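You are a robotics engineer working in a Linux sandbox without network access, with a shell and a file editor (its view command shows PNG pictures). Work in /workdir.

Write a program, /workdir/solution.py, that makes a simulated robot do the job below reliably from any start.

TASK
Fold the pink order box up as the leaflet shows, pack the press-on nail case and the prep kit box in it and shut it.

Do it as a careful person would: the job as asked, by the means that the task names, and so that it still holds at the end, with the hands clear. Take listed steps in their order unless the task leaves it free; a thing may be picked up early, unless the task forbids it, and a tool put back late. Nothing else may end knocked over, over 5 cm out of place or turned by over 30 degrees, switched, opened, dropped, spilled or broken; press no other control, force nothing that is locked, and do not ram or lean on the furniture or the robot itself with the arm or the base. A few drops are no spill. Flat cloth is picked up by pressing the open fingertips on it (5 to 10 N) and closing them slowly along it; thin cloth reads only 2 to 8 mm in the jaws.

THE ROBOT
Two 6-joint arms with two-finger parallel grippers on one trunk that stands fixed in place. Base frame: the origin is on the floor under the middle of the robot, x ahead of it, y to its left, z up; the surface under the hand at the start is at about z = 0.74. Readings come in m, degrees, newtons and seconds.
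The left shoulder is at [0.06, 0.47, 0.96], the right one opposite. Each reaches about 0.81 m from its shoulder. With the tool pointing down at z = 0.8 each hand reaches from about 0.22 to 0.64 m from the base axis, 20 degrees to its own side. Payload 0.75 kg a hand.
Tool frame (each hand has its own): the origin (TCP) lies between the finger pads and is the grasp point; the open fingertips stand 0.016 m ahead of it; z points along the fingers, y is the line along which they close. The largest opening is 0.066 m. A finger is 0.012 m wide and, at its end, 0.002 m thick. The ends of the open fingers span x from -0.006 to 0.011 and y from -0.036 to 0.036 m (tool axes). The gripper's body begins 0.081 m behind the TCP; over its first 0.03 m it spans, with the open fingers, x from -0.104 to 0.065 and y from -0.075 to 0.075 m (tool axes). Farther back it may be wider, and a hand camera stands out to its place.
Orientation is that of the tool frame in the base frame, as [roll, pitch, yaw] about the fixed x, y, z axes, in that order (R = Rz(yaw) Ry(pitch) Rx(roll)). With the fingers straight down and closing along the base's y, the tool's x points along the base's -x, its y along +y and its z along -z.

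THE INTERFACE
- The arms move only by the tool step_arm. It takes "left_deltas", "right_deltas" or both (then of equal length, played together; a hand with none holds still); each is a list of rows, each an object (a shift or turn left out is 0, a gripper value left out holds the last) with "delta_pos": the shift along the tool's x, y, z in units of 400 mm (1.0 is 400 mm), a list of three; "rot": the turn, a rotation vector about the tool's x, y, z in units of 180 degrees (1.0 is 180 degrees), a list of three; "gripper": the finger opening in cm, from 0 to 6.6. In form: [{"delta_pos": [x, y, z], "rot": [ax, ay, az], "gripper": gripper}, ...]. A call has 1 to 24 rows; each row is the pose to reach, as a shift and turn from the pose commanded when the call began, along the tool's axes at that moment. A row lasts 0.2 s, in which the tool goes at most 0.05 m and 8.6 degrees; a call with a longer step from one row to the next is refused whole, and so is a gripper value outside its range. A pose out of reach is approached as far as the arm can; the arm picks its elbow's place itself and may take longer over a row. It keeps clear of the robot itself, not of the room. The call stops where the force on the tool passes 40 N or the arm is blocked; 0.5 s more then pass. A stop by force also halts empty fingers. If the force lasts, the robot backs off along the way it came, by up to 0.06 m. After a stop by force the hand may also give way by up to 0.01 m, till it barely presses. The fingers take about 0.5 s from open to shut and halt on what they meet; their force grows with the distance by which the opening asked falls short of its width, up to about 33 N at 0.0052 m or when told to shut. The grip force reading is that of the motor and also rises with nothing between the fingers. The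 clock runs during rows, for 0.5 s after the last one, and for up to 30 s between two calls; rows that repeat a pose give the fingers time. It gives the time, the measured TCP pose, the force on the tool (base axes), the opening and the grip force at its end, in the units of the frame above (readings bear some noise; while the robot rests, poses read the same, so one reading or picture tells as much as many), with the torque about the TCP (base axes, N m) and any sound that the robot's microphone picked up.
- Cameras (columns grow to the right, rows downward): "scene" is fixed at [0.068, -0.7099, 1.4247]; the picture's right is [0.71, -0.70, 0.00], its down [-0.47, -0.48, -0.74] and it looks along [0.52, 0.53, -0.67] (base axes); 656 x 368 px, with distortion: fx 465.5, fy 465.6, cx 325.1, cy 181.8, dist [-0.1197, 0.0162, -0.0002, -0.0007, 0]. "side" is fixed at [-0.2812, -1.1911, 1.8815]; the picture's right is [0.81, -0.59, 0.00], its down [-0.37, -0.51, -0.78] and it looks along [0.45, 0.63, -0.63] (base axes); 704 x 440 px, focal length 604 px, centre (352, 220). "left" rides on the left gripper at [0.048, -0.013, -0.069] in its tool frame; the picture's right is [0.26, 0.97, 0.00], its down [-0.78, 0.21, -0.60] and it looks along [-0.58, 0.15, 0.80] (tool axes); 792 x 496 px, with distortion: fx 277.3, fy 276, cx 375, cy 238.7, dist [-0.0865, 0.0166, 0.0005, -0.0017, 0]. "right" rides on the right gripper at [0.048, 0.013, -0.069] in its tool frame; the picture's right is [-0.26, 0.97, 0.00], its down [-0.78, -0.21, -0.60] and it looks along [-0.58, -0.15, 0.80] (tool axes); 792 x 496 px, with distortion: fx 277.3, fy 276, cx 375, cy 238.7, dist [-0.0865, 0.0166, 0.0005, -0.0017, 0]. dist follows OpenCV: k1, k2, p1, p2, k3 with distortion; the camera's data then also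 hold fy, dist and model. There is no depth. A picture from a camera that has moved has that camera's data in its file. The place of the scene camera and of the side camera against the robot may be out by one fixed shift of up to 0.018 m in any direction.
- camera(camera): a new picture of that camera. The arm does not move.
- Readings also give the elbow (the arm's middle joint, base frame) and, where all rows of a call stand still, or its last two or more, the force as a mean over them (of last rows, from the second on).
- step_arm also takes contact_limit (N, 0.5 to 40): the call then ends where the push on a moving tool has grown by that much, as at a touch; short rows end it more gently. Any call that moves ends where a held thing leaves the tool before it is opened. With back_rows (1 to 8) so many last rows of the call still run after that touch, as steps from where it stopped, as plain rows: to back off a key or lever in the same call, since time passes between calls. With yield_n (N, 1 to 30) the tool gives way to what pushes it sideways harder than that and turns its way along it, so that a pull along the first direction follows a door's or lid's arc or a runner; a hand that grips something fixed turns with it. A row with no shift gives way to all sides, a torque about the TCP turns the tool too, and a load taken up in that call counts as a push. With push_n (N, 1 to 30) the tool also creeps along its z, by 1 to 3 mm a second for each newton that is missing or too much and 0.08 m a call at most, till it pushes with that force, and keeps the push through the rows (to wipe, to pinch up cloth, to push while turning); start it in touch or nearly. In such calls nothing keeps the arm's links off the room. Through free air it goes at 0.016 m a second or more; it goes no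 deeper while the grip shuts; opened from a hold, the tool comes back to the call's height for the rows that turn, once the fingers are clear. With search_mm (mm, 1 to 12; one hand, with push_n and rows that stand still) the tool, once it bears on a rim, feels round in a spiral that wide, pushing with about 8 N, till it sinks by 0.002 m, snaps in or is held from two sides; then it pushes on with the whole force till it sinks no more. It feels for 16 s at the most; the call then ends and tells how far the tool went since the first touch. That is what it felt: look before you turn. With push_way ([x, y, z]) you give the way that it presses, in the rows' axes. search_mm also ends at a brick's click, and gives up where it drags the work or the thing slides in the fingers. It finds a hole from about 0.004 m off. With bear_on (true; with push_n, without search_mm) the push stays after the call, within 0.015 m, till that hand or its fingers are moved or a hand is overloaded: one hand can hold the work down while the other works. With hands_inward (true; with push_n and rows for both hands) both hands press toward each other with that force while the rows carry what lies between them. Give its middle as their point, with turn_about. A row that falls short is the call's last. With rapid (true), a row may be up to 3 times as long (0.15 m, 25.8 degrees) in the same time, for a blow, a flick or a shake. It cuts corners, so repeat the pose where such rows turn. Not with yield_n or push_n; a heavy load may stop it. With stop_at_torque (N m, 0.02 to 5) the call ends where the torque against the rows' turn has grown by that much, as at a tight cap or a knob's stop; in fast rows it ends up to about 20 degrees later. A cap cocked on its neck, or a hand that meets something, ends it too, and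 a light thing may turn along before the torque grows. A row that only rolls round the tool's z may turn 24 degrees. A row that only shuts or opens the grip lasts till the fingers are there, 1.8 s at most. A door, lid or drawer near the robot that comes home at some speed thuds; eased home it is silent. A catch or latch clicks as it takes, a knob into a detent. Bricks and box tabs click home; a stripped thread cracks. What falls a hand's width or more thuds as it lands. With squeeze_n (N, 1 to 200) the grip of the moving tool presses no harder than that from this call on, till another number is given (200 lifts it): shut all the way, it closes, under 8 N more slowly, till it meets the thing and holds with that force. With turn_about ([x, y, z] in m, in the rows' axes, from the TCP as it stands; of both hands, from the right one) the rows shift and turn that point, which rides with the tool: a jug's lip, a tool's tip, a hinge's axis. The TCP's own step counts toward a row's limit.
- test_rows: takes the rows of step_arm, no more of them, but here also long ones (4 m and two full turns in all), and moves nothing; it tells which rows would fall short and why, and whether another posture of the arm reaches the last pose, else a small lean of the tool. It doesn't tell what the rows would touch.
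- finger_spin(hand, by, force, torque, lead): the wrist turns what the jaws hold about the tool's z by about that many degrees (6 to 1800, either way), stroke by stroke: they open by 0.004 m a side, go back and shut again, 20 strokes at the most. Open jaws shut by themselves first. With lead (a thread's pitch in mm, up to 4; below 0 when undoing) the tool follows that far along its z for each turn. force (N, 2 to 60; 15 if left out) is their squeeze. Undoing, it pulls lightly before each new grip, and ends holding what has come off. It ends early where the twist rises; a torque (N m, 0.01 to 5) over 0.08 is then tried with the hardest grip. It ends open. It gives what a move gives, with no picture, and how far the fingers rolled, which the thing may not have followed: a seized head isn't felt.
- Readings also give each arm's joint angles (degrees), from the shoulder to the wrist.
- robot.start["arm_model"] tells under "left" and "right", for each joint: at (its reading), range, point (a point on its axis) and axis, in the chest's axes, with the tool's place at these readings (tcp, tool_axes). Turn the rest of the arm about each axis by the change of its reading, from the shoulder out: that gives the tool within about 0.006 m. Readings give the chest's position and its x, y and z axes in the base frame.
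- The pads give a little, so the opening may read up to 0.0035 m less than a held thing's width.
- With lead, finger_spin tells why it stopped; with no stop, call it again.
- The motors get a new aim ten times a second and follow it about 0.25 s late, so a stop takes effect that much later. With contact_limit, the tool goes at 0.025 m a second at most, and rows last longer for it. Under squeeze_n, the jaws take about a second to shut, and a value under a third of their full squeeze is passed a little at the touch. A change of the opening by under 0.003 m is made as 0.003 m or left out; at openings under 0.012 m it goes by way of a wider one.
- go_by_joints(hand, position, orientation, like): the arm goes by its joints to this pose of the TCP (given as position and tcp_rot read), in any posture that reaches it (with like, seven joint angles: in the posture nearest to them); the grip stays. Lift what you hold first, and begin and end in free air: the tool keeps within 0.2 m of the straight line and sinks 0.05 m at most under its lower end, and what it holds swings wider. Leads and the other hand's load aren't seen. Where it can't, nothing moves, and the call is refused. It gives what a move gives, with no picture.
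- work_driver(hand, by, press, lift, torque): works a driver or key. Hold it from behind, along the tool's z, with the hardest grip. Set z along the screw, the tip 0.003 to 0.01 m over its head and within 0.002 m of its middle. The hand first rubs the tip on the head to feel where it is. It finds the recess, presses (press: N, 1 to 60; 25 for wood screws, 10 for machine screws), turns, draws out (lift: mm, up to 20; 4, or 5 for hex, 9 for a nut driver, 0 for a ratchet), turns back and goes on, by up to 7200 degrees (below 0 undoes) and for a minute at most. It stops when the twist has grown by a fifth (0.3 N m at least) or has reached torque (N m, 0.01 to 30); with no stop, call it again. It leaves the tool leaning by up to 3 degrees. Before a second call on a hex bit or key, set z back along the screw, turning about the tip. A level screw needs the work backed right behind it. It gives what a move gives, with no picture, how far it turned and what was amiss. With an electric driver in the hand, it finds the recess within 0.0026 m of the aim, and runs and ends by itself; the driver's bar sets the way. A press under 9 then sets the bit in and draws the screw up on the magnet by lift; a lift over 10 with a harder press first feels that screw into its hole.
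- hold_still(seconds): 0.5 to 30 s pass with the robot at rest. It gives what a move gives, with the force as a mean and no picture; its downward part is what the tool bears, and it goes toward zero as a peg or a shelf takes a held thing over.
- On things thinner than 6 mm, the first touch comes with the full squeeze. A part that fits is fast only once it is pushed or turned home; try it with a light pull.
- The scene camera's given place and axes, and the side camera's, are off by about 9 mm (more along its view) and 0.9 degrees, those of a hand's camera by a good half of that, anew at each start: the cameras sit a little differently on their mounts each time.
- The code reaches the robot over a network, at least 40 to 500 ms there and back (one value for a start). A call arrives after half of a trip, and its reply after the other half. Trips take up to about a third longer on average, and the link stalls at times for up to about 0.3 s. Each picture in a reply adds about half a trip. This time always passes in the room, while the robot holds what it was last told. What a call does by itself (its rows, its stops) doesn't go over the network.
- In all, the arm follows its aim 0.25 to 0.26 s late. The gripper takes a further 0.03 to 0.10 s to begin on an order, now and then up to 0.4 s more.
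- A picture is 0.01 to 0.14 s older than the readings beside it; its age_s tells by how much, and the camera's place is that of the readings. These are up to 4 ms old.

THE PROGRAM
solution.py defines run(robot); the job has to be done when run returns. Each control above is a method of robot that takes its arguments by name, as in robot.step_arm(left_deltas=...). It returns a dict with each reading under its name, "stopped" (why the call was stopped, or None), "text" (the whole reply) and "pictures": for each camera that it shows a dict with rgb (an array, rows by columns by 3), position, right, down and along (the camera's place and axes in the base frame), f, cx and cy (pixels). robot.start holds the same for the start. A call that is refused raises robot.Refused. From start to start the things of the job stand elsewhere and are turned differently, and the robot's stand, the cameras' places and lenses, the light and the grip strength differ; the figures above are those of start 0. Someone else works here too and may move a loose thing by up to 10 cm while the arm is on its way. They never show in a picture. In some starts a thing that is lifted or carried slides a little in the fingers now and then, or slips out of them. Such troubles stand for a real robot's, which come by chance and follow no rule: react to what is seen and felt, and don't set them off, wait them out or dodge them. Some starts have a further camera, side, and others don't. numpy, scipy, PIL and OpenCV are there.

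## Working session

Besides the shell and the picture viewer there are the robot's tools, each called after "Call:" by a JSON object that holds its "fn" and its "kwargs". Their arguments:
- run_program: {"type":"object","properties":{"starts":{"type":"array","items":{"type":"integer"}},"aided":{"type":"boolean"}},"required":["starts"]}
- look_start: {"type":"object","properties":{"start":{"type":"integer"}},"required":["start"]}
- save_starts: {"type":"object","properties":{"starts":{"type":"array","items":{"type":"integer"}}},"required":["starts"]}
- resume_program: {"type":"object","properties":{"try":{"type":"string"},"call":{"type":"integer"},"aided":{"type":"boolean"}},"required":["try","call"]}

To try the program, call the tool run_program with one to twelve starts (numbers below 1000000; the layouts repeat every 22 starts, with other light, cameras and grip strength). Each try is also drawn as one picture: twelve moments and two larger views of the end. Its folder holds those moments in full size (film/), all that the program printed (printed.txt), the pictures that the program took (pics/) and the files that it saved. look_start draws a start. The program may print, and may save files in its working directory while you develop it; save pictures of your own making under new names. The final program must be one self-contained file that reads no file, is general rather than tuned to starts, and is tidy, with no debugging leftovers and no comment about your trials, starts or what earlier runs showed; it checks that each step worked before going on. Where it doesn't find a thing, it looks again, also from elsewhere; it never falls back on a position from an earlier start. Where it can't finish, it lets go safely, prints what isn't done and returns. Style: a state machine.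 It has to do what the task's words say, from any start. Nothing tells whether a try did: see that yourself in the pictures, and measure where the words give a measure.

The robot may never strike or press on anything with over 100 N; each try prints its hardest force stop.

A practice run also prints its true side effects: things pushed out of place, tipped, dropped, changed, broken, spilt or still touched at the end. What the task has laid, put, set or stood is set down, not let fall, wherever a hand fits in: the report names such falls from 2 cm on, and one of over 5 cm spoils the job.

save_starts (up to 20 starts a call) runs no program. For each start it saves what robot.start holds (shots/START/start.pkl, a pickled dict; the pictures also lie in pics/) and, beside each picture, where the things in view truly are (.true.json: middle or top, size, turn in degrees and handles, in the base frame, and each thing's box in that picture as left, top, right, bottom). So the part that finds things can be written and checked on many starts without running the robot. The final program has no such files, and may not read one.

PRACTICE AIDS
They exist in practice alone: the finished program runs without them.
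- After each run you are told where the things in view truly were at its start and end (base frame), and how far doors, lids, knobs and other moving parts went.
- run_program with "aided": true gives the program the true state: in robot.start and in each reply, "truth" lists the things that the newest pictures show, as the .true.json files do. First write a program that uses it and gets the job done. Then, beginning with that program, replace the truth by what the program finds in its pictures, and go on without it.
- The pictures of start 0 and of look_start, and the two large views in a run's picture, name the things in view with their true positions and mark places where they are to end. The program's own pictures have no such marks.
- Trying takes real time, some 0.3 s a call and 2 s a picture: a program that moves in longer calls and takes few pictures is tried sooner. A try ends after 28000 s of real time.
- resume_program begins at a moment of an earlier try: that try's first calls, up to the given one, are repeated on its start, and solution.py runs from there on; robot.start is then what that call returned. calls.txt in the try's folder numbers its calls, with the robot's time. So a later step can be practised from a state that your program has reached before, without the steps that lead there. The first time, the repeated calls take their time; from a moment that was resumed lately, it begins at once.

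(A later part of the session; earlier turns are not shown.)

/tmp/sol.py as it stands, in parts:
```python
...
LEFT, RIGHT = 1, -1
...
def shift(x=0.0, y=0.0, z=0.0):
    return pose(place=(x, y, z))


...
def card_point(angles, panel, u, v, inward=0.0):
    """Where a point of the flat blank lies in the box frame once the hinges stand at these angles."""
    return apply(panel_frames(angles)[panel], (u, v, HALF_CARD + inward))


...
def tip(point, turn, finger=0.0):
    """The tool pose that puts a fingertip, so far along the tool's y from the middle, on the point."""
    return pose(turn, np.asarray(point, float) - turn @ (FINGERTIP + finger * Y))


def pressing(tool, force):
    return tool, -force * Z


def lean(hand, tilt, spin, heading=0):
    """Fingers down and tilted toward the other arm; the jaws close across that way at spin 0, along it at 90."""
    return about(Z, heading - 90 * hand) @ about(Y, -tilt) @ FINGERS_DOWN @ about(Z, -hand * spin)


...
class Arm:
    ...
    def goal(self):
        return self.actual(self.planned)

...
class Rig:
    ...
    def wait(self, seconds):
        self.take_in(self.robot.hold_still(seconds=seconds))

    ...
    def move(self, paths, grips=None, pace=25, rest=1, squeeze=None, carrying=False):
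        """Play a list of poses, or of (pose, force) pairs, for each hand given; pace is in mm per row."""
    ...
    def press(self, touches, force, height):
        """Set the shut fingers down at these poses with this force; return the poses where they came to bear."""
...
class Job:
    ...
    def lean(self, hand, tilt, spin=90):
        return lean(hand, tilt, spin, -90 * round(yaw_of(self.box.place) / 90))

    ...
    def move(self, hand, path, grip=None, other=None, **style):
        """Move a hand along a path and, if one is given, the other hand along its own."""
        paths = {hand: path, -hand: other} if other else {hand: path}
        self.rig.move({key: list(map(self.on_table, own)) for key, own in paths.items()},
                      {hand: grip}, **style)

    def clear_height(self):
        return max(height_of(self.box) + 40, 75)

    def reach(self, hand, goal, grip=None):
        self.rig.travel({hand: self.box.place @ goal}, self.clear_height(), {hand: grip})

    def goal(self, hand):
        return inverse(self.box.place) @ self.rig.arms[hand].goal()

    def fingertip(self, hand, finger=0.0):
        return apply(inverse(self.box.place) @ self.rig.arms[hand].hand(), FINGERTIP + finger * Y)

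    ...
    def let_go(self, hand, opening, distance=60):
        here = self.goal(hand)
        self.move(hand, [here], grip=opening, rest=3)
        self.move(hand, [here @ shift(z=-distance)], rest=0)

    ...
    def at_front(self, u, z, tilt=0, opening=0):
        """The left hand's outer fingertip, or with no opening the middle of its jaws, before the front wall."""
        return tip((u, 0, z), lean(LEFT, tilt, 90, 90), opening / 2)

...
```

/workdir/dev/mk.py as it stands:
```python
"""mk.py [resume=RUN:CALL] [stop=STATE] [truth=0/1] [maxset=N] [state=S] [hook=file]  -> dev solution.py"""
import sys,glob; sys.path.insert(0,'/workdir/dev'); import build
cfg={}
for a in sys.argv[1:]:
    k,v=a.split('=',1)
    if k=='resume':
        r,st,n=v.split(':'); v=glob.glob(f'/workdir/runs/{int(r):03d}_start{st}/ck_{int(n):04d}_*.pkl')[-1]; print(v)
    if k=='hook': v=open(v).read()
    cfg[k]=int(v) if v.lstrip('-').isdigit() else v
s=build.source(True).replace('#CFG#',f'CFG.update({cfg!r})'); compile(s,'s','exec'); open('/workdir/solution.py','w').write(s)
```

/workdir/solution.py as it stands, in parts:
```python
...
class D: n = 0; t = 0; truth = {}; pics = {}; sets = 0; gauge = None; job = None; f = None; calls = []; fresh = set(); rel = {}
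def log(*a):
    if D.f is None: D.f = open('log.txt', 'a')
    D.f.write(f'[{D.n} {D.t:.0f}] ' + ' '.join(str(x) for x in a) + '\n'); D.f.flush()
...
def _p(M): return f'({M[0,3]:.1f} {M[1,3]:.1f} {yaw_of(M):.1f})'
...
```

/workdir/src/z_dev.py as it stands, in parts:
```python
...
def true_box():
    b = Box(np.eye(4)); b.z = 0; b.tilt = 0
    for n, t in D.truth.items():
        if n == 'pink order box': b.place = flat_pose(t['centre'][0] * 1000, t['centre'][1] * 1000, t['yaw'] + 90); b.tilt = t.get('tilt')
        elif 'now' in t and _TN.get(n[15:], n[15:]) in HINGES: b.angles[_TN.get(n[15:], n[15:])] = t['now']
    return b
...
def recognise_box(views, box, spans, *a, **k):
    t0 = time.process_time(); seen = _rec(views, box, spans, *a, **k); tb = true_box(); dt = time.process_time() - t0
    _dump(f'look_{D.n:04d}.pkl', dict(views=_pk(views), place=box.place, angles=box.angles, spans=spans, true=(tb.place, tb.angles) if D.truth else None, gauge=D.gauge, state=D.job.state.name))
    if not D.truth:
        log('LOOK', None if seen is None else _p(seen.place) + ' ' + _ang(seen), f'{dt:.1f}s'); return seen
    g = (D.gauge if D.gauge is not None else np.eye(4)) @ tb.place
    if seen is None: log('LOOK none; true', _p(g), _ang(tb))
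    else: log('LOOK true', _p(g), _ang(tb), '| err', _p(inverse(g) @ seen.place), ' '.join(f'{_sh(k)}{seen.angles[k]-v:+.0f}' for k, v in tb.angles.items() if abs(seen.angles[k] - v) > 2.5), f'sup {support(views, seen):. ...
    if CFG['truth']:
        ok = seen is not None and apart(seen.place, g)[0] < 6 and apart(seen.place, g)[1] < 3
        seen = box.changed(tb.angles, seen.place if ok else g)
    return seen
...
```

```bash
cd /workdir/dev; for a in "3 150 188" "12 142 161" "0 166 223" "16 141 211" "7 167 205"; do echo "== $a"; python3 cl.py 56 $a | grep -v "retire\|hold_down\|wait\|bite1205" | sed 's/lift_edge1217\///; s/ B[0-9,-]* / /; s/  */ /g' | cut -c1-110; done
```

```text
== 3 150 188
155 bite1206 L(-177,5,4.2) e(1,1,4) w30 
156 bite1208 L(-170,7,6.1) e(1,3,3) w32 R(34,2,3.8) e(2,-1,-1) w0 
157 lift_edge1225 L(-148,2,59.2) e(-4,-2,-16) w30 
158 lift_edge1225 L(-140,0,73.2) e(4,-3,-2) w30 
159 lift_edge1226 L(-163,3,73.6) e(-0,-1,-1) w30 
160 L(-156,3,41.3) e(-13,-0,-27) w30 R(34,1,3.7) e(3,-0,-1) w0 
161 L(-143,3,67.6) e(0,-0,-1) w30 
162 L(-12,2,66.5) e(-0,0,-0) w30 
164 L(-141,3,90.5) e(1,-0,0) w30 
174 bite1206 L(-179,2,4.2) e(0,0,4) w30 
175 bite1208 L(-169,4,6.8) e(1,2,4) w32 R(34,2,3.8) e(2,-1,-1) w0 
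176 lift_edge1225 L(-155,3,57.6) e(-10,1,-17) w31 fw=16 wt=13 iw=12
177 lift_edge1225 L(-145,1,72.5) e(0,-1,-2) w30 fw=25
178 lift_edge1226 L(-164,1,73.2) e(-1,-1,-2) w30 fw=6 wt=-0 iw=-0
179 L(-157,0,38.9) e(-14,-2,-30) w30 fw=18 wt=3 iw=3
180 L(-144,0,64.9) e(-2,-2,-4) w30 fw=28 wt=7 iw=6
181 L(-10,4,71.0) e(1,1,4) w30 fw=91 wt=81 iw=13 lfe=95 rfe=96
183 L(-140,1,90.1) e(1,-1,-0) w30 fw=39 wt=44 iw=1 lfe=85 rfe=87
== 12 142 161
147 bite1206 L(-178,0,4.4) e(2,-1,4) w31 
148 bite1208 L(-169,0,6.0) e(1,0,3) w32 
149 lift_edge1225 L(-154,0,58.3) e(-10,0,-17) w31 fw=14 wt=14 iw=13
150 lift_edge1225 L(-140,-3,73.8) e(4,-3,-1) w30 fw=2 wt=0 iw=-1
151 lift_edge1226 L(-160,-0,75.1) e(2,0,0) w30 
152 L(-157,0,39.3) e(-15,1,-29) w31 fw=14 wt=8 iw=5
153 L(-142,-1,65.3) e(-1,-0,-3) w31 fw=26 wt=10 iw=8
154 L(-10,1,69.1) e(-0,2,2) w30 fw=90 wt=84 iw=13 lfe=90 rfe=90
156 L(-138,-1,90.3) e(2,-0,-0) w30 fw=40 wt=46 iw=1 lfe=85 rfe=86
== 0 166 223
171 bite1206 L(-176,2,4.4) e(4,0,4) w30 
172 bite1208 L(-169,3,5.0) e(1,1,2) w31 
173 lift_edge1225 L(-153,4,59.1) e(-9,2,-16) w31 fw=14 wt=15 iw=14
174 lift_edge1225 L(-139,-1,75.3) e(6,-3,1) w30 fw=1 wt=0 iw=0
175 lift_edge1226 L(-161,1,75.7) e(2,-1,1) w30 
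176 L(-155,-1,42.9) e(-12,-1,-26) w30 R(35,2,4.6) e(4,-1,0) w0 
177 L(-142,-1,68.4) e(1,-1,-0) w30 
178 L(-11,0,69.0) e(1,-2,2) w30 
180 L(-140,-1,92.3) e(2,-0,2) w30 
190 bite1206 L(-176,-0,4.2) e(3,-0,4) w30 
191 bite1208 L(-169,1,4.7) e(1,1,2) w32 
192 lift_edge1225 L(-153,1,59.2) e(-9,1,-15) w31 fw=14 wt=15 iw=14
193 lift_edge1225 L(-138,-3,74.7) e(6,-3,0) w30 fw=1 wt=0 iw=-1
194 lift_edge1226 L(-160,-1,74.9) e(2,-1,0) w30 
195 L(-154,0,41.1) e(-12,-0,-27) w30 
196 L(-141,0,68.3) e(1,-0,-0) w30 
197 L(-11,1,67.1) e(-0,-1,0) w30 
199 L(-138,-1,91.4) e(2,-1,1) w30 
209 bite1206 L(-177,1,4.4) e(2,0,4) w31 
210 bite1208 L(-169,2,4.5) e(1,1,1) w32 
211 lift_edge1225 L(-152,2,58.4) e(-9,1,-17) w31 fw=13 wt=17 iw=14
212 lift_edge1225 L(-142,0,73.8) e(2,-1,-1) w31 fw=23
213 lift_edge1226 L(-160,1,74.8) e(2,-0,-0) w30 fw=5 wt=4 iw=-0
214 L(-152,0,40.6) e(-12,-0,-28) w30 fw=17 wt=8 iw=3
215 L(-141,-0,66.2) e(-0,-1,-2) w31 fw=27 wt=11 iw=6
216 L(-8,2,68.6) e(1,1,2) w30 fw=90 wt=84 iw=13 ls=89 lfe=94 rfe=92
218 L(-138,-1,89.5) e(1,-2,-1) w30 fw=50 wt=48 iw=2 lfe=85 rfe=86
== 16 141 211
146 bite1206 L(-178,4,4.4) e(2,1,4) w31 
147 bite1208 L(-169,5,6.1) e(2,2,3) w32 R(32,-1,4.5) e(0,-2,-0) w0 
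148 lift_edge1225 L(-148,-0,59.3) e(-5,-3,-16) w29 
149 lift_edge1225 L(-139,-1,72.7) e(5,-3,-2) w29 
150 lift_edge1226 L(-160,2,73.6) e(1,-1,-1) w29 
151 L(-157,1,40.3) e(-13,-2,-28) w29 R(32,-1,4.6) e(1,-2,0) w0 
152 L(-143,2,67.6) e(0,-0,-1) w29 
153 L(-12,1,65.1) e(-0,0,-2) w29 
155 L(-140,2,89.5) e(2,-0,-1) w29 
165 bite1206 L(-180,3,4.6) e(-0,-1,4) w32 
166 bite1208 L(-168,4,6.7) e(2,1,3) w33 
167 lift_edge1225 L(-149,0,57.9) e(-6,-3,-17) w31 
168 lift_edge1225 L(-140,-1,72.5) e(3,-5,-3) w31 
169 lift_edge1226 L(-160,2,73.3) e(1,-1,-2) w31 
170 L(-158,-1,38.9) e(-15,-1,-30) w31 
171 L(-143,-1,65.7) e(-1,-2,-3) w31 
172 L(-13,1,63.4) e(-2,-0,-3) w31 
174 L(-139,-0,88.9) e(2,-1,-1) w31 
184 bite1206 L(-180,1,4.6) e(-0,-1,4) w31 
185 bite1208 L(-169,1,5.6) e(1,-1,2) w32 
186 lift_edge1225 L(-150,-2,59.0) e(-6,-4,-16) w30 
187 lift_edge1225 L(-141,-2,74.3) e(4,-4,-1) w30 
188 lift_edge1226 L(-163,1,73.5) e(-0,-1,-2) w30 
189 L(-167,2,33.4) e(-24,1,-35) w33 R(31,-1,4.6) e(-0,-1,0) w0 wt=12 iw=12
190 L(-147,2,66.4) e(-4,1,-2) w31 fw=6 wt=25 iw=26
191 L(-13,-1,65.3) e(-1,-2,-1) w30 fw=0 wt=7 iw=7
193 L(-141,-0,88.4) e(1,-1,-2) w30 
201 reach1032 L(-187,2,107.3) e(0,-2,71) w30 
202 reach1032 L(-187,3,36.6) e(0,-1,1) w30 
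203 L(-144,1,63.3) e(-3,-3,-5) w30 fw=16 wt=19 iw=16
204 L(-9,2,66.2) e(1,-0,-0) w30 fw=90 wt=76 iw=26 ls=88 lfe=94 rfe=92
206 L(-139,3,89.0) e(1,-0,-1) w30 fw=50 wt=43 iw=11 lfe=86 rfe=86
== 7 167 205
172 bite1206 L(-177,3,4.7) e(3,0,4) w32 
173 bite1208 L(-169,0,7.1) e(2,1,3) w31 R(35,2,3.9) e(4,1,-1) w0 
174 lift_edge1225 L(-153,1,59.1) e(-9,1,-16) w30 fw=14 wt=15 iw=14
175 lift_edge1225 L(-139,-3,75.6) e(5,-2,0) w29 fw=1 wt=-0 iw=0
176 lift_edge1226 L(-160,-2,75.5) e(2,-1,0) w29 
177 L(-155,-1,41.8) e(-13,-1,-27) w29 
178 L(-141,-1,69.3) e(2,-1,1) w29 
179 L(-10,1,69.0) e(1,0,2) w29 
181 L(-137,-2,91.5) e(4,-1,1) w29 
191 bite1206 L(-175,2,4.7) e(3,1,4) w30 
192 bite1208 L(-169,-0,5.1) e(-0,1,2) w32 
193 lift_edge1225 L(-153,3,60.3) e(-9,2,-15) w30 fw=16 wt=14 iw=13
194 lift_edge1225 L(-142,2,75.2) e(1,1,0) w30 fw=25
195 lift_edge1226 L(-160,1,76.0) e(1,-0,1) w29 fw=5 wt=-1 iw=-0
196 L(-153,1,40.7) e(-14,-0,-28) w29 fw=19 wt=4 iw=3
197 L(-141,0,67.0) e(-2,-1,-1) w29 fw=30 wt=7 iw=6
198 L(-7,2,71.6) e(1,3,5) w29 fw=91 wt=79 iw=14 lfe=96 rfe=95
200 L(-136,-0,91.0) e(2,-2,1) w29 fw=40 wt=40 iw=0 lfe=86 rfe=86
```

```bash
cd /workdir/dev; for a in "0 53 104" "7 54 105" "3 53 88" "16 43 79" "12 45 80" "10 44 90"; do echo "== $a"; python3 cl.py 56 $a | grep  "bite1206\|bite1208\|lift_edge1225\|lift_edge1226" | sed 's/lift_edge1217\///; s/ B[0-9,-]* / /; s/  */ /g' | cut -c1-100; done; grep -h LOOK ../runs/056_start*/log.txt | grep -v "lfe=8\|lfe=9" | cut -c1-120 | sed 's/LOOK true//' | head -30
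```

```text
== 0 53 104
60 bite1206 R(-0,-137,3.6) e(-0,-1,3) w30 
61 bite1208 L(-3,14,6.0) e(-1,4,1) w0 R(1,-127,7.4) e(3,4,5) w32 rs=3
62 lift_edge1225 R(-6,-110,31.6) e(-5,8,-3) w30 rs=0
63 lift_edge1226 R(0,-137,33.4) e(2,-1,-1) w30 
76 bite1206 R(-0,-137,3.5) e(0,0,3) w30 
77 bite1208 L(-1,11,6.1) e(1,3,1) w0 R(3,-127,8.4) e(5,7,6) w32 rs=7
78 lift_edge1225 R(3,-121,27.5) e(5,-3,-7) w31 rs=28
79 lift_edge1226 R(-1,-136,33.3) e(1,0,-1) w30 rs=10
92 bite1206 L(-0,135,4.4) e(1,-2,4) w30 
93 bite1208 L(1,127,7.3) e(2,-3,4) w32 R(1,-14,4.7) e(1,-3,-0) w0 ls=2
94 lift_edge1225 L(-6,107,32.7) e(-6,-11,-2) w30 
95 lift_edge1226 L(-2,134,33.3) e(-1,-3,-1) w30 
== 7 54 105
61 bite1206 R(2,-140,3.0) e(2,-2,2) w31 
62 bite1208 L(-3,15,6.2) e(-2,1,1) w0 R(3,-127,6.8) e(4,1,4) w33 
63 lift_edge1225 R(-4,-111,30.4) e(-3,6,-4) w30 
64 lift_edge1226 R(-0,-137,32.1) e(1,-2,-2) w30 
77 bite1206 R(4,-141,2.5) e(2,-3,2) w31 
78 bite1208 L(-4,14,6.1) e(-4,1,1) w0 R(2,-127,5.9) e(4,2,3) w33 
79 lift_edge1225 R(2,-121,28.6) e(4,-3,-5) w32 rs=29
80 lift_edge1226 R(-1,-138,30.9) e(1,-2,-3) w30 rs=10
93 bite1206 L(-0,134,4.9) e(1,-1,4) w31 
94 bite1208 L(-0,127,8.0) e(4,-3,4) w34 R(0,-18,4.5) e(2,-6,-0) w0 ls=3
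95 lift_edge1225 L(-0,120,33.6) e(4,2,-2) w33 ls=30
96 lift_edge1226 L(-4,133,36.8) e(-0,-3,2) w30 ls=10
== 3 53 88
60 bite1206 R(1,-138,3.7) e(1,-0,3) w30 
61 bite1208 L(0,15,5.8) e(0,3,1) w0 R(3,-127,6.2) e(2,3,4) w33 rs=2
62 lift_edge1225 R(-4,-110,32.0) e(-4,9,-2) w30 rs=4
63 lift_edge1226 R(1,-137,32.7) e(1,-0,-1) w30 
76 bite1206 L(-0,135,4.1) e(-0,-0,4) w30 
77 bite1208 L(3,127,6.5) e(3,-1,3) w33 R(1,-18,4.3) e(0,-4,-1) w0 ls=2
78 lift_edge1225 L(3,122,28.5) e(3,4,-6) w32 ls=25
79 lift_edge1226 L(-1,136,34.0) e(-0,-0,-1) w30 ls=7
== 16 43 79
50 bite1206 R(-2,-136,3.7) e(-1,1,3) w31 
51 bite1208 L(-2,16,6.2) e(-1,3,1) w0 R(-1,-126,6.0) e(2,3,3) w34 rs=2
52 lift_edge1225 R(-1,-121,30.5) e(2,-3,-4) w33 rs=28
53 lift_edge1226 R(-3,-133,33.1) e(0,3,-1) w30 rs=9
67 bite1206 L(-1,139,4.6) e(-3,2,4) w31 
68 bite1208 L(2,126,8.6) e(1,-3,5) w34 R(0,-15,5.1) e(1,-2,0) w0 
69 lift_edge1225 L(2,122,27.0) e(1,5,-8) w33 ls=21
70 lift_edge1226 L(-0,136,33.6) e(-1,0,-2) w30 ls=5
== 12 45 80
52 bite1206 R(-0,-138,3.2) e(-0,-1,3) w30 
53 bite1208 L(1,13,5.9) e(1,1,1) w0 R(2,-126,6.4) e(1,3,4) w32 
54 lift_edge1225 R(1,-123,25.1) e(1,-5,-9) w32 rs=20
55 lift_edge1226 R(-1,-139,31.9) e(-1,-2,-2) w30 rs=4
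68 bite1206 L(-1,133,4.3) e(-1,-2,4) w31 
69 bite1208 L(1,127,6.6) e(2,-1,3) w33 R(-1,-18,4.8) e(0,-4,-0) w0 
70 lift_edge1225 L(1,122,29.7) e(2,4,-5) w32 ls=26
71 lift_edge1226 L(-3,135,34.3) e(-2,-1,-0) w30 ls=8
== 10 44 90
51 bite1206 R(3,-135,2.8) e(3,3,2) w30 
52 bite1208 L(0,14,5.6) e(-0,3,1) w0 R(2,-127,5.0) e(2,4,2) w32 
53 lift_edge1225 R(3,-123,27.5) e(2,-3,-7) w32 rs=25
54 lift_edge1226 R(0,-137,33.2) e(0,-0,-1) w30 rs=6
78 bite1206 L(1,135,4.6) e(0,-2,4) w30 
79 bite1208 L(2,127,6.8) e(3,-2,3) w32 R(1,-17,4.6) e(1,-4,-0) w0 ls=2
80 lift_edge1225 L(1,122,30.3) e(3,3,-5) w32 ls=27
81 lift_edge1226 L(-1,137,33.7) e(1,-0,-1) w30 ls=8
[71 233]  (327.8 0.3 -2.5) rs=4 | err (0.0 -0.6 -0.3) fw-15 wt-4 rbe+5 sup 767 1.2s 
[87 300]  (330.8 4.3 -2.5) rs=88 rfe=-13 rbe=-13 | err (0.4 -0.8 0.5) fw-10 sup 727 1.2s 
[104 367]  (332.8 0.3 -3.5) ls=87 rs=87 lfe=-12 rfe=-13 lbe=-12 rbe=-13 | err (0.2 -0.3 0.6) fw-9 wt-3 sup 697 
[114 394]  (348.6 -19.8 -90.5) ls=87 rs=86 lfe=-12 rfe=-13 lbe=-12 rbe=-13 | err (-0.6 1.0 0.2) iw-4 sup 695 0.
[62 210]  (322.4 7.8 -1.2) rs=86 rfe=-9 rbe=-9 | err (-0.9 -1.1 -0.7)  sup 747 1.2s 
[73 258]  (322.4 10.8 -1.2) rs=89 rfe=-20 rbe=-20 | err (-0.6 -1.3 -0.5)  sup 760 1.2s 
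[90 323]  (323.4 8.8 -2.2) ls=90 rs=89 lfe=-22 rfe=-20 lbe=-22 rbe=-20 | err (-0.2 -0.8 0.1)  sup 690 0.7s 
[100 348]  (349.8 -18.9 -89.2) ls=89 rs=88 lfe=-22 rfe=-20 lbe=-22 rbe=-20 | err (-0.3 -0.2 -0.6) iw-6 f+3 sup 
[63 226]  (320.8 8.9 -1.5) rs=88 rfe=-13 rbe=-13 | err (-0.2 -0.4 0.1)  sup 670 1.2s 
[80 293]  (322.8 10.0 -1.5) ls=91 rs=87 lfe=-28 rfe=-13 lbe=-28 rbe=-13 | err (0.3 -0.4 -0.6)  sup 621 1.1s 
[90 319]  (349.1 -19.8 -90.5) ls=91 rs=86 lfe=-28 rfe=-13 lbe=-28 rbe=-13 | err (0.1 0.0 0.3) iw-4 sup 688 0.4s
[62 199]  (322.9 -3.1 0.6) rs=88 rfe=-16 rbe=-16 | err (-0.2 0.3 -0.6)  sup 643 1.2s 
[79 267]  (323.9 -5.1 0.6) ls=90 rs=88 lfe=-25 rfe=-16 lbe=-25 rbe=-16 | err (-0.9 0.2 -0.9) lfe-3 sup 587 1.1s
[89 294]  (346.1 -20.9 -89.4) ls=90 rs=87 lfe=-25 rfe=-16 lbe=-25 rbe=-16 | err (0.2 0.4 -0.4) wt+4 f+3 sup 625
[71 243]  (321.9 5.9 -1.7) rs=88 rfe=-13 rbe=-13 | err (0.4 -1.2 -0.7)  sup 664 1.3s 
[88 314]  (322.9 4.9 -2.7) ls=90 rs=87 lfe=-23 rfe=-13 lbe=-23 rbe=-13 | err (0.7 -1.1 -0.3)  sup 633 1.1s 
[98 342]  (349.1 -18.9 -89.7) ls=90 rs=86 lfe=-23 rfe=-13 lbe=-23 rbe=-13 | err (0.9 1.6 0.1) iw-3 sup 653 0.5s
[72 264]  (321.0 1.2 -1.2) rs=3 | err (0.8 0.0 0.4) iw-3 sup 751 1.2s 
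[88 333]  (323.0 2.2 -0.2) rs=88 rfe=-15 rbe=-15 | err (0.1 -0.7 -0.2) iw-3 sup 749 0.8s 
[105 404]  (326.0 0.2 -1.2) ls=88 rs=88 lfe=-14 rfe=-15 lbe=-14 rbe=-15 | err (-0.2 -0.7 0.1) iw-3 sup 713 1.1s
[115 433]  (350.9 -18.9 -90.2) ls=88 rs=86 lfe=-14 rfe=-15 lbe=-14 rbe=-15 | err (0.5 -0.0 0.6) wt+5 f+3 sup 71
```

```bash
cd /workdir; cat > dev/h_top.py <<'E'
def show(tag):
    A=true_box().angles; r=D.calls[-1]['rep']; log(tag,'fw %.1f wt %.1f iw %.1f'%(A['front wall'],A['wall top'],A['inner wall']),job.fingertip(LEFT),r['left_contact_force'],r.get('heard'),_p(true_box().place))
touch=tip((-62.5,0,60.5),job.lean(LEFT,0,0))
t=job.rig.press({LEFT:job.box.place@touch},8,job.clear_height())[LEFT]; show('8')
for f in (14,20,24,28,32,35):
    job.rig.move({LEFT:[pressing(t,f)]},rest=3); show(f)
job.rig.wait(2); show('w')
job.rig.move({LEFT:[t,shift(z=20)@t]}); show('up')
raise _Stop
E
python3 dev/mk.py resume=56:12:186 hook=dev/h_top.py
```

```text
/workdir/runs/056_start12/ck_0186_INNER_WALL.pkl
```

Call:
{"fn": "resume_program", "kwargs": {"try": "056_start12", "call": 186, "aided": true}}

```text
start 12: the program ran to its end; ended at 623 s after 5 calls; force stops 0; side effects: order board was pushed out of place; picture: runs/058_start12/film.png
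truly, at the start (base frame, m): pink order box middle [0.358, -0.155, 0.741], turned -87.0 degrees; press-on nail case middle [0.287, 0.14, 0.754], turned -87.0 degrees; pink order box inside top [0.36, -0.155, 0.743], turned -87.0 degrees; prep kit box middle [0.361, 0.14, 0.754], turned -95.0 degrees; pink order box right side middle [0.363, -0.27, 0.741], turned to -0.0 degrees (shut 90.0, open 0.0); pink order box back wall middle [0.453, -0.151, 0.741], turned to -0.0 degrees (shut 90.0, open 0.0); pink order box right back ear middle [0.456, -0.266, 0.741], turned to 0.0 degrees (shut 90.0, open 0.0); pink order box front wall middle [0.263, -0.159, 0.741], turned to -0.0 degrees (shut 90.0, open 0.0); pink order box right front ear middle [0.271, -0.274, 0.741], turned to -0.0 degrees (shut 90.0, open 0.0); pink order box wall top middle [0.231, -0.161, 0.741], turned to -0.0 degrees (shut 90.0, open 0.0); pink order box left side middle [0.353, -0.04, 0.741], turned to -0.0 degrees (shut 90.0, open 0.0); pink order box inner wall middle [0.2, -0.162, 0.741], turned to -0.0 degrees (shut 90.0, open 0.0); pink order box lid middle [0.543, -0.147, 0.741], turned to -0.0 degrees (shut 90.0, open 0.0); pink order box left back ear middle [0.446, -0.036, 0.741], turned to 0.0 degrees (shut 90.0, open 0.0); pink order box right lid wing middle [0.551, -0.249, 0.741], turned to 0.0 degrees (shut 90.0, open 0.0); order board middle [0.325, 0.14, 0.743], turned -90.0 degrees
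truly, at the end (base frame, m): pink order box middle [0.348, -0.019, 0.742], turned 180.0 degrees; press-on nail case middle [0.291, 0.286, 0.754], turned -85.0 degrees; pink order box inside top [0.348, -0.02, 0.743], turned 180.0 degrees; prep kit box middle [0.365, 0.289, 0.754], turned -93.0 degrees; pink order box wall top middle [0.349, 0.045, 0.8], turned to 69.8 degrees (shut 90.0, open 0.0); pink order box inner wall middle [0.349, 0.041, 0.773], turned to 108.5 degrees (shut 90.0, open 0.0); pink order box front wall middle [0.349, 0.048, 0.77], turned to 89.8 degrees (shut 90.0, open 0.0); pink order box right front ear middle [0.292, 0.045, 0.77], turned to 89.6 degrees (shut 90.0, open 0.0); pink order box left front ear middle [0.406, 0.044, 0.77], turned to 89.6 degrees (shut 90.0, open 0.0); pink order box right side middle [0.262, -0.018, 0.77], turned to 90.3 degrees (shut 90.0, open 0.0); pink order box left side middle [0.435, -0.019, 0.77], turned to 90.0 degrees (shut 90.0, open 0.0); pink order box right back ear middle [0.29, -0.086, 0.77], turned to 81.0 degrees (shut 90.0, open 0.0); pink order box left back ear middle [0.405, -0.086, 0.77], turned to 83.8 degrees (shut 90.0, open 0.0); pink order box back wall middle [0.347, -0.114, 0.742], turned to -0.1 degrees (shut 90.0, open 0.0); pink order box lid middle [0.347, -0.204, 0.742], turned to 0.1 degrees (shut 90.0, open 0.0); pink order box left lid wing middle [0.45, -0.208, 0.742], turned to 0.1 degrees (shut 90.0, open 0.0)
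truly, parts that move: pink order box right side turns from 90 (shut) to 0 (open) degrees: -0 at the start, -0 to 146.7 on the way, 90.3 at the end; pink order box back wall turns from 90 (shut) to 0 (open) degrees: -0 at the start, -0.9 to 2.4 on the way, -0.1 at the end; pink order box right back ear turns from 90 (shut) to 0 (open) degrees: 0 at the start, -27.9 to 144.5 on the way, 81 at the end; pink order box front wall turns from 90 (shut) to 0 (open) degrees: -0 at the start, -0.1 to 90.5 on the way, 89.8 at the end; pink order box right front ear turns from 90 (shut) to 0 (open) degrees: -0 at the start, -27.9 to 146.6 on the way, 89.6 at the end; pink order box wall top turns from 90 (shut) to 0 (open) degrees: -0 at the start, -0.2 to 98.3 on the way, 69.8 at the end; pink order box left side turns from 90 (shut) to 0 (open) degrees: -0 at the start, -0 to 152.8 on the way, 90 at the end; pink order box inner wall turns from 90 (shut) to 0 (open) degrees: -0 at the start, -1.2 to 110.1 on the way, 108.5 at the end
Traceback (most recent call last):
  File "<string>", line 4, in <module>
  File "<string>", line 2, in show
NameError: name 'job' is not defined. Did you mean: 'Job'?
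```

```bash
cd /workdir; cat runs/058_start12/log.txt | cut -c1-220
```

```text
[191 622] Traceback (most recent call last):
  File "solution.py", line 1715, in run
    if CFG['hook']: exec(CFG['hook'], globals(), dict(job=job))
                    ~~~~^^^^^^^^^^^^^^^^^^^^^^^^^^^^^^^^^^^^^^^
  File "<string>", line 4, in <module>
  File "<string>", line 2, in show
NameError: name 'job' is not defined. Did you mean: 'Job'?

[191 622] END (348.0 -19.0 -90.0) fw=90 wt=70 iw=108 ls=90 rs=90 lfe=90 rfe=90 lbe=84 rbe=81 real 25
```

```bash
cd /workdir; sed -i "s/exec(CFG\['hook'\], globals(), dict(job=job))/globals()['job'] = job; exec(CFG['hook'], globals())/" src/z_dev.py; python3 dev/mk.py resume=56:12:186 hook=dev/h_top.py
```

```text
/workdir/runs/056_start12/ck_0186_INNER_WALL.pkl
```

Call:
{"fn": "resume_program", "kwargs": {"try": "056_start12", "call": 186, "aided": true}}

```text
start 12: the program ran to its end; ended at 630 s after 10 calls; force stops 1, the hardest at 40 N; side effects: order board was pushed out of place; order box roll is still touched; picture: runs/059_start12/film.png
truly, at the start (base frame, m): pink order box middle [0.358, -0.155, 0.741], turned -87.0 degrees; press-on nail case middle [0.287, 0.14, 0.754], turned -87.0 degrees; pink order box inside top [0.36, -0.155, 0.743], turned -87.0 degrees; prep kit box middle [0.361, 0.14, 0.754], turned -95.0 degrees; pink order box right side middle [0.363, -0.27, 0.741], turned to -0.0 degrees (shut 90.0, open 0.0); pink order box back wall middle [0.453, -0.151, 0.741], turned to -0.0 degrees (shut 90.0, open 0.0); pink order box right back ear middle [0.456, -0.266, 0.741], turned to 0.0 degrees (shut 90.0, open 0.0); pink order box front wall middle [0.263, -0.159, 0.741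], turned to -0.0 degrees (shut 90.0, open 0.0); pink order box right front ear middle [0.271, -0.274, 0.741], turned to -0.0 degrees (shut 90.0, open 0.0); pink order box wall top middle [0.231, -0.161, 0.741], turned to -0.0 degrees (shut 90.0, open 0.0); pink order box left side middle [0.353, -0.04, 0.741], turned to -0.0 degrees (shut 90.0, open 0.0); pink order box inner wall middle [0.2, -0.162, 0.741], turned to -0.0 degrees (shut 90.0, open 0.0); pink order box lid middle [0.543, -0.147, 0.741], turned to -0.0 degrees (shut 90.0, open 0.0); pink order box left back ear middle [0.446, -0.036, 0.741], turned to 0.0 degrees (shut 90.0, open 0.0); pink order box right lid wing middle [0.551, -0.249, 0.741], turned to 0.0 degrees (shut 90.0, open 0.0); order board middle [0.325, 0.14, 0.743], turned -90.0 degrees
truly, at the end (base frame, m): pink order box middle [0.349, -0.019, 0.742], turned 180.0 degrees; press-on nail case middle [0.291, 0.286, 0.754], turned -85.0 degrees; pink order box inside top [0.349, -0.021, 0.743], turned 180.0 degrees; prep kit box middle [0.365, 0.289, 0.754], turned -93.0 degrees; pink order box wall top middle [0.349, 0.045, 0.8], turned to 69.9 degrees (shut 90.0, open 0.0); pink order box inner wall middle [0.349, 0.04, 0.773], turned to 108.0 degrees (shut 90.0, open 0.0); pink order box front wall middle [0.349, 0.048, 0.77], turned to 89.8 degrees (shut 90.0, open 0.0); pink order box right front ear middle [0.292, 0.045, 0.77], turned to 89.6 degrees (shut 90.0, open 0.0); pink order box left front ear middle [0.406, 0.044, 0.77], turned to 89.6 degrees (shut 90.0, open 0.0); pink order box right side middle [0.262, -0.018, 0.77], turned to 90.3 degrees (shut 90.0, open 0.0); pink order box left side middle [0.435, -0.019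, 0.77], turned to 90.0 degrees (shut 90.0, open 0.0); pink order box right back ear middle [0.291, -0.086, 0.77], turned to 81.0 degrees (shut 90.0, open 0.0); pink order box left back ear middle [0.405, -0.086, 0.77], turned to 83.8 degrees (shut 90.0, open 0.0); pink order box back wall middle [0.348, -0.114, 0.742], turned to -0.0 degrees (shut 90.0, open 0.0); pink order box lid middle [0.347, -0.204, 0.742], turned to 0.0 degrees (shut 90.0, open 0.0); pink order box left lid wing middle [0.45, -0.208, 0.742], turned to 0.1 degrees (shut 90.0, open 0.0)
truly, parts that move: pink order box right side turns from 90 (shut) to 0 (open) degrees: -0 at the start, -0 to 90.3 on the way, 90.3 at the end; pink order box back wall turns from 90 (shut) to 0 (open) degrees: -0 at the start, -0.2 to -0 on the way, -0 at the end; pink order box right back ear turns from 90 (shut) to 0 (open) degrees: 0 at the start, 0 to 81 on the way, 81 at the end; pink order box front wall turns from 90 (shut) to 0 (open) degrees: -0 at the start, -0 to 89.9 on the way, 89.8 at the end; pink order box right front ear turns from 90 (shut) to 0 (open) degrees: -0 at the start, -0 to 89.6 on the way, 89.6 at the end; pink order box wall top turns from 90 (shut) to 0 (open) degrees: -0 at the start, -0 to 70.4 on the way, 69.9 at the end; pink order box left side turns from 90 (shut) to 0 (open) degrees: -0 at the start, -0 to 90 on the way, 90 at the end; pink order box inner wall turns from 90 (shut) to 0 (open) degrees: -0 at the start, -0 to 108.7 on the way, 108 at the end
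eeze is None else {"squeeze_n": squeeze}, carrying)
    ~~~~~~~~~^^^^^^^^^^^^^^^^^^^^^^^^^^^^^^^^^^^^^^^^^^^^^^^^^^^^^^^^^^^^^^^^^^^^^^^^^^^^^^
  File "solution.py", line 827, in send
    raise Setback(reply["stopped"])
<run_path>.Setback: stopped in row 3 (left hand): the force on the tool passed its limit at 40 N (the readings are from after the stop); the commanded pose is now the measured one
```

```bash
cd /workdir; cat runs/059_start12/log.txt | cut -c1-220
```

```text
[191 622] 8 fw 89.8 wt 69.8 iw 108.5 [-63.7  -2.2  64.5] [-1.7, 4.7, -0.6] None (348.0 -19.0 -90.0)
[192 624] 14 fw 89.8 wt 69.9 iw 108.3 [-63.4  -2.5  64.2] [4.8, -6.2, 17.0] None (348.0 -19.0 -90.0)
[193 626] 20 fw 89.8 wt 70.1 iw 108.1 [-63.3  -2.5  64.2] [4.1, -3.2, 20.2] None (348.0 -19.0 -90.0)
[194 628] 24 fw 89.8 wt 70.2 iw 107.9 [-63.3  -2.5  64.1] [4.5, -4.6, 26.1] None (348.0 -19.0 -90.0)
[195 629] 28 fw 89.7 wt 70.4 iw 107.6 [-63.4  -2.4  64. ] [3.3, -3.6, 33.1] None (348.0 -19.0 -90.0)
[196 630] ODD  {'stopped': 'stopped in row 3 (left hand): the force on the tool passed its limit at 40 N (the readings are from after the stop); the commanded pose is now the measured one'}
[196 630] Traceback (most recent call last):
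  File "solution.py", line 1715, in run
    if CFG['hook']: globals()['job'] = job; exec(CFG['hook'], globals())
                                            ~~~~^^^^^^^^^^^^^^^^^^^^^^^^
  File "<string>", line 6, in <module>
  File "solution.py", line 782, in move
    self.send(rows[1:], grips, {} if squeeze is None else {"squeeze_n": squeeze}, carrying)
    ~~~~~~~~~^^^^^^^^^^^^^^^^^^^^^^^^^^^^^^^^^^^^^^^^^^^^^^^^^^^^^^^^^^^^^^^^^^^^^^^^^^^^^^
  File "solution.py", line 827, in send
    raise Setback(reply["stopped"])
<run_path>.Setback: stopped in row 3 (left hand): the force on the tool passed its limit at 40 N (the readings are from after the stop); the commanded pose is now the measured one

[196 630] END (349.0 -19.0 -90.0) fw=90 wt=70 iw=108 ls=90 rs=90 lfe=90 rfe=90 lbe=84 rbe=81 real 41
```

```bash
cd /workdir; cat > dev/h_top.py <<'E'
def show(tag):
    A=true_box().angles; r=D.calls[-1]['rep']; p=card_point(A,'inner wall',-189,0)
    log(tag,'fw %.1f wt %.1f iw %.1f tab %.2f %.2f'%(A['front wall'],A['wall top'],A['inner wall'],p[0],p[2]),job.fingertip(LEFT),r['left_contact_force'][2],r['left_gripper_width'],r['left_grasp_force'],r.get('heard'),_p(true_box().place))
job.reach(LEFT,job.at_front(-63.3,22),grip=30)
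for sq in (5,8,12,16):
    job.move(LEFT,[job.at_front(-63.3,22)],rest=2)
    job.move(LEFT,[job.goal(LEFT)],grip=0,rest=8,squeeze=sq); show(f'pinch {sq}')
    job.rig.wait(3); show('w')
    job.move(LEFT,[pressing(job.at_front(-63.3,20),sq),pressing(job.at_front(-63.3,14),sq)],pace=2); show('slide')
    job.rig.wait(3); show('w')
    job.move(LEFT,[job.goal(LEFT)],grip=24,rest=4); show('open')
    if 'click' in job.rig.heard: break
job.let_go(LEFT,30)
touch=tip((-62.5,0,60.5),job.lean(LEFT,0,0))
t=job.rig.press({LEFT:job.box.place@touch},8,job.clear_height())[LEFT]; show('8')
for f in (14,20,26):
    job.rig.move({LEFT:[pressing(t,f)]},rest=3); show(f)
job.rig.move({LEFT:[t,shift(z=20)@t]}); show('up')
raise _Stop
E
python3 dev/mk.py resume=56:12:186 hook=dev/h_top.py
```

```text
/workdir/runs/056_start12/ck_0186_INNER_WALL.pkl
```

Call:
{"fn": "resume_program", "kwargs": {"try": "056_start12", "call": 186, "aided": true}}

```text
start 12: the program ran to its end; ended at 652 s after 17 calls; force stops 0; side effects: order board was pushed out of place; picture: runs/060_start12/film.png
truly, at the start (base frame, m): pink order box middle [0.358, -0.155, 0.741], turned -87.0 degrees; press-on nail case middle [0.287, 0.14, 0.754], turned -87.0 degrees; pink order box inside top [0.36, -0.155, 0.743], turned -87.0 degrees; prep kit box middle [0.361, 0.14, 0.754], turned -95.0 degrees; pink order box right side middle [0.363, -0.27, 0.741], turned to -0.0 degrees (shut 90.0, open 0.0); pink order box back wall middle [0.453, -0.151, 0.741], turned to -0.0 degrees (shut 90.0, open 0.0); pink order box right back ear middle [0.456, -0.266, 0.741], turned to 0.0 degrees (shut 90.0, open 0.0); pink order box front wall middle [0.263, -0.159, 0.741], turned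 to -0.0 degrees (shut 90.0, open 0.0); pink order box right front ear middle [0.271, -0.274, 0.741], turned to -0.0 degrees (shut 90.0, open 0.0); pink order box wall top middle [0.231, -0.161, 0.741], turned to -0.0 degrees (shut 90.0, open 0.0); pink order box left side middle [0.353, -0.04, 0.741], turned to -0.0 degrees (shut 90.0, open 0.0); pink order box inner wall middle [0.2, -0.162, 0.741], turned to -0.0 degrees (shut 90.0, open 0.0); pink order box lid middle [0.543, -0.147, 0.741], turned to -0.0 degrees (shut 90.0, open 0.0); pink order box left back ear middle [0.446, -0.036, 0.741], turned to 0.0 degrees (shut 90.0, open 0.0); pink order box right lid wing middle [0.551, -0.249, 0.741], turned to 0.0 degrees (shut 90.0, open 0.0); order board middle [0.325, 0.14, 0.743], turned -90.0 degrees
truly, at the end (base frame, m): pink order box middle [0.349, -0.02, 0.742], turned 180.0 degrees; press-on nail case middle [0.291, 0.286, 0.754], turned -85.0 degrees; pink order box inside top [0.349, -0.021, 0.743], turned 180.0 degrees; prep kit box middle [0.365, 0.289, 0.754], turned -93.0 degrees; pink order box wall top middle [0.349, 0.044, 0.799], turned to 89.8 degrees (shut 90.0, open 0.0); pink order box inner wall middle [0.349, 0.04, 0.77], turned to 89.5 degrees (shut 90.0, open 0.0); pink order box front wall middle [0.349, 0.047, 0.77], turned to 89.5 degrees (shut 90.0, open 0.0); pink order box right front ear middle [0.292, 0.044, 0.77], turned to 89.6 degrees (shut 90.0, open 0.0); pink order box left front ear middle [0.406, 0.043, 0.77], turned to 89.6 degrees (shut 90.0, open 0.0); pink order box right side middle [0.262, -0.019, 0.77], turned to 90.3 degrees (shut 90.0, open 0.0); pink order box left side middle [0.435, -0.02, 0.77], turned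 to 90.0 degrees (shut 90.0, open 0.0); pink order box left back ear middle [0.406, -0.086, 0.77], turned to 83.7 degrees (shut 90.0, open 0.0); pink order box right back ear middle [0.291, -0.087, 0.77], turned to 81.0 degrees (shut 90.0, open 0.0); pink order box back wall middle [0.348, -0.115, 0.742], turned to -0.1 degrees (shut 90.0, open 0.0); pink order box lid middle [0.347, -0.205, 0.742], turned to 0.0 degrees (shut 90.0, open 0.0); pink order box left lid wing middle [0.45, -0.209, 0.742], turned to 0.1 degrees (shut 90.0, open 0.0)
truly, parts that move: pink order box right side turns from 90 (shut) to 0 (open) degrees: -0 at the start, -0 to 90.3 on the way, 90.3 at the end; pink order box back wall turns from 90 (shut) to 0 (open) degrees: -0 at the start, -0.1 to -0 on the way, -0.1 at the end; pink order box right back ear turns from 90 (shut) to 0 (open) degrees: 0 at the start, 0 to 81 on the way, 81 at the end; pink order box front wall turns from 90 (shut) to 0 (open) degrees: -0 at the start, -0 to 90.4 on the way, 89.5 at the end; pink order box right front ear turns from 90 (shut) to 0 (open) degrees: -0 at the start, -0 to 90 on the way, 89.6 at the end; pink order box wall top turns from 90 (shut) to 0 (open) degrees: -0 at the start, -0 to 89.8 on the way, 89.8 at the end; pink order box left side turns from 90 (shut) to 0 (open) degrees: -0 at the start, -0 to 90 on the way, 90 at the end; pink order box inner wall turns from 90 (shut) to 0 (open) degrees: -0 at the start, -0 to 109.5 on the way, 89.5 at the end
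```

```bash
cd /workdir; cat runs/060_start12/log.txt | cut -c1-220
```

```text
[190 620] pinch 5 fw 90.0 wt 70.6 iw 109.5 tab -60.48 1.68 [-63.2   1.3  21.5] 1.8 0.0089 7.3 None (349.0 -20.0 -90.0)
[191 623] w fw 90.0 wt 70.7 iw 109.4 tab -60.48 1.66 [-63.3   1.4  21.5] 1.0 0.0089 7.2 None (349.0 -20.0 -90.0)
[192 625] ODD  {'heard': 'click, click'}
[192 625] slide fw 89.7 wt 80.2 iw 100.1 tab -60.40 0.62 [-63.2   1.6  17.8] 11.0 0.0093 6.2 click, click (349.0 -20.0 -90.0)
[193 629] w fw 89.7 wt 80.2 iw 100.1 tab -60.40 0.62 [-63.1   1.5  16.7] 10.0 0.0091 5.3 None (349.0 -20.0 -90.0)
[194 631] open fw 89.6 wt 80.0 iw 99.2 tab -59.28 0.67 [-62.6   1.5  14.3] -3.5 0.0241 0.0 None (349.0 -20.0 -90.0)
[199 644] 8 fw 90.4 wt 83.7 iw 95.6 tab -59.33 0.14 [-61.2  -0.2  62.8] 14.2 0.0006 0.0 None (349.0 -20.0 -90.0)
[200 646] 14 fw 90.3 wt 87.2 iw 92.1 tab -59.30 -0.26 [-61.2  -0.3  62.4] 17.5 0.0006 0.0 None (349.0 -20.0 -90.0)
[201 648] 20 fw 90.1 wt 89.1 iw 90.1 tab -59.18 -0.45 [-61.3  -0.3  62.2] 20.1 0.0006 0.2 None (349.0 -20.0 -90.0)
[202 649] 26 fw 90.0 wt 89.7 iw 89.6 tab -59.28 -0.51 [-61.4  -0.3  62. ] 30.6 0.0006 0.4 None (349.0 -20.0 -90.0)
[203 652] up fw 89.5 wt 89.8 iw 89.5 tab -59.27 -0.46 [-64.5  -1.   76.5] -5.2 0.0006 0.0 None (349.0 -20.0 -90.0)
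[203 652] STOP
[203 652] END (349.0 -20.0 -90.0) fw=90 wt=90 iw=90 ls=90 rs=90 lfe=90 rfe=90 lbe=84 rbe=81 real 78
```

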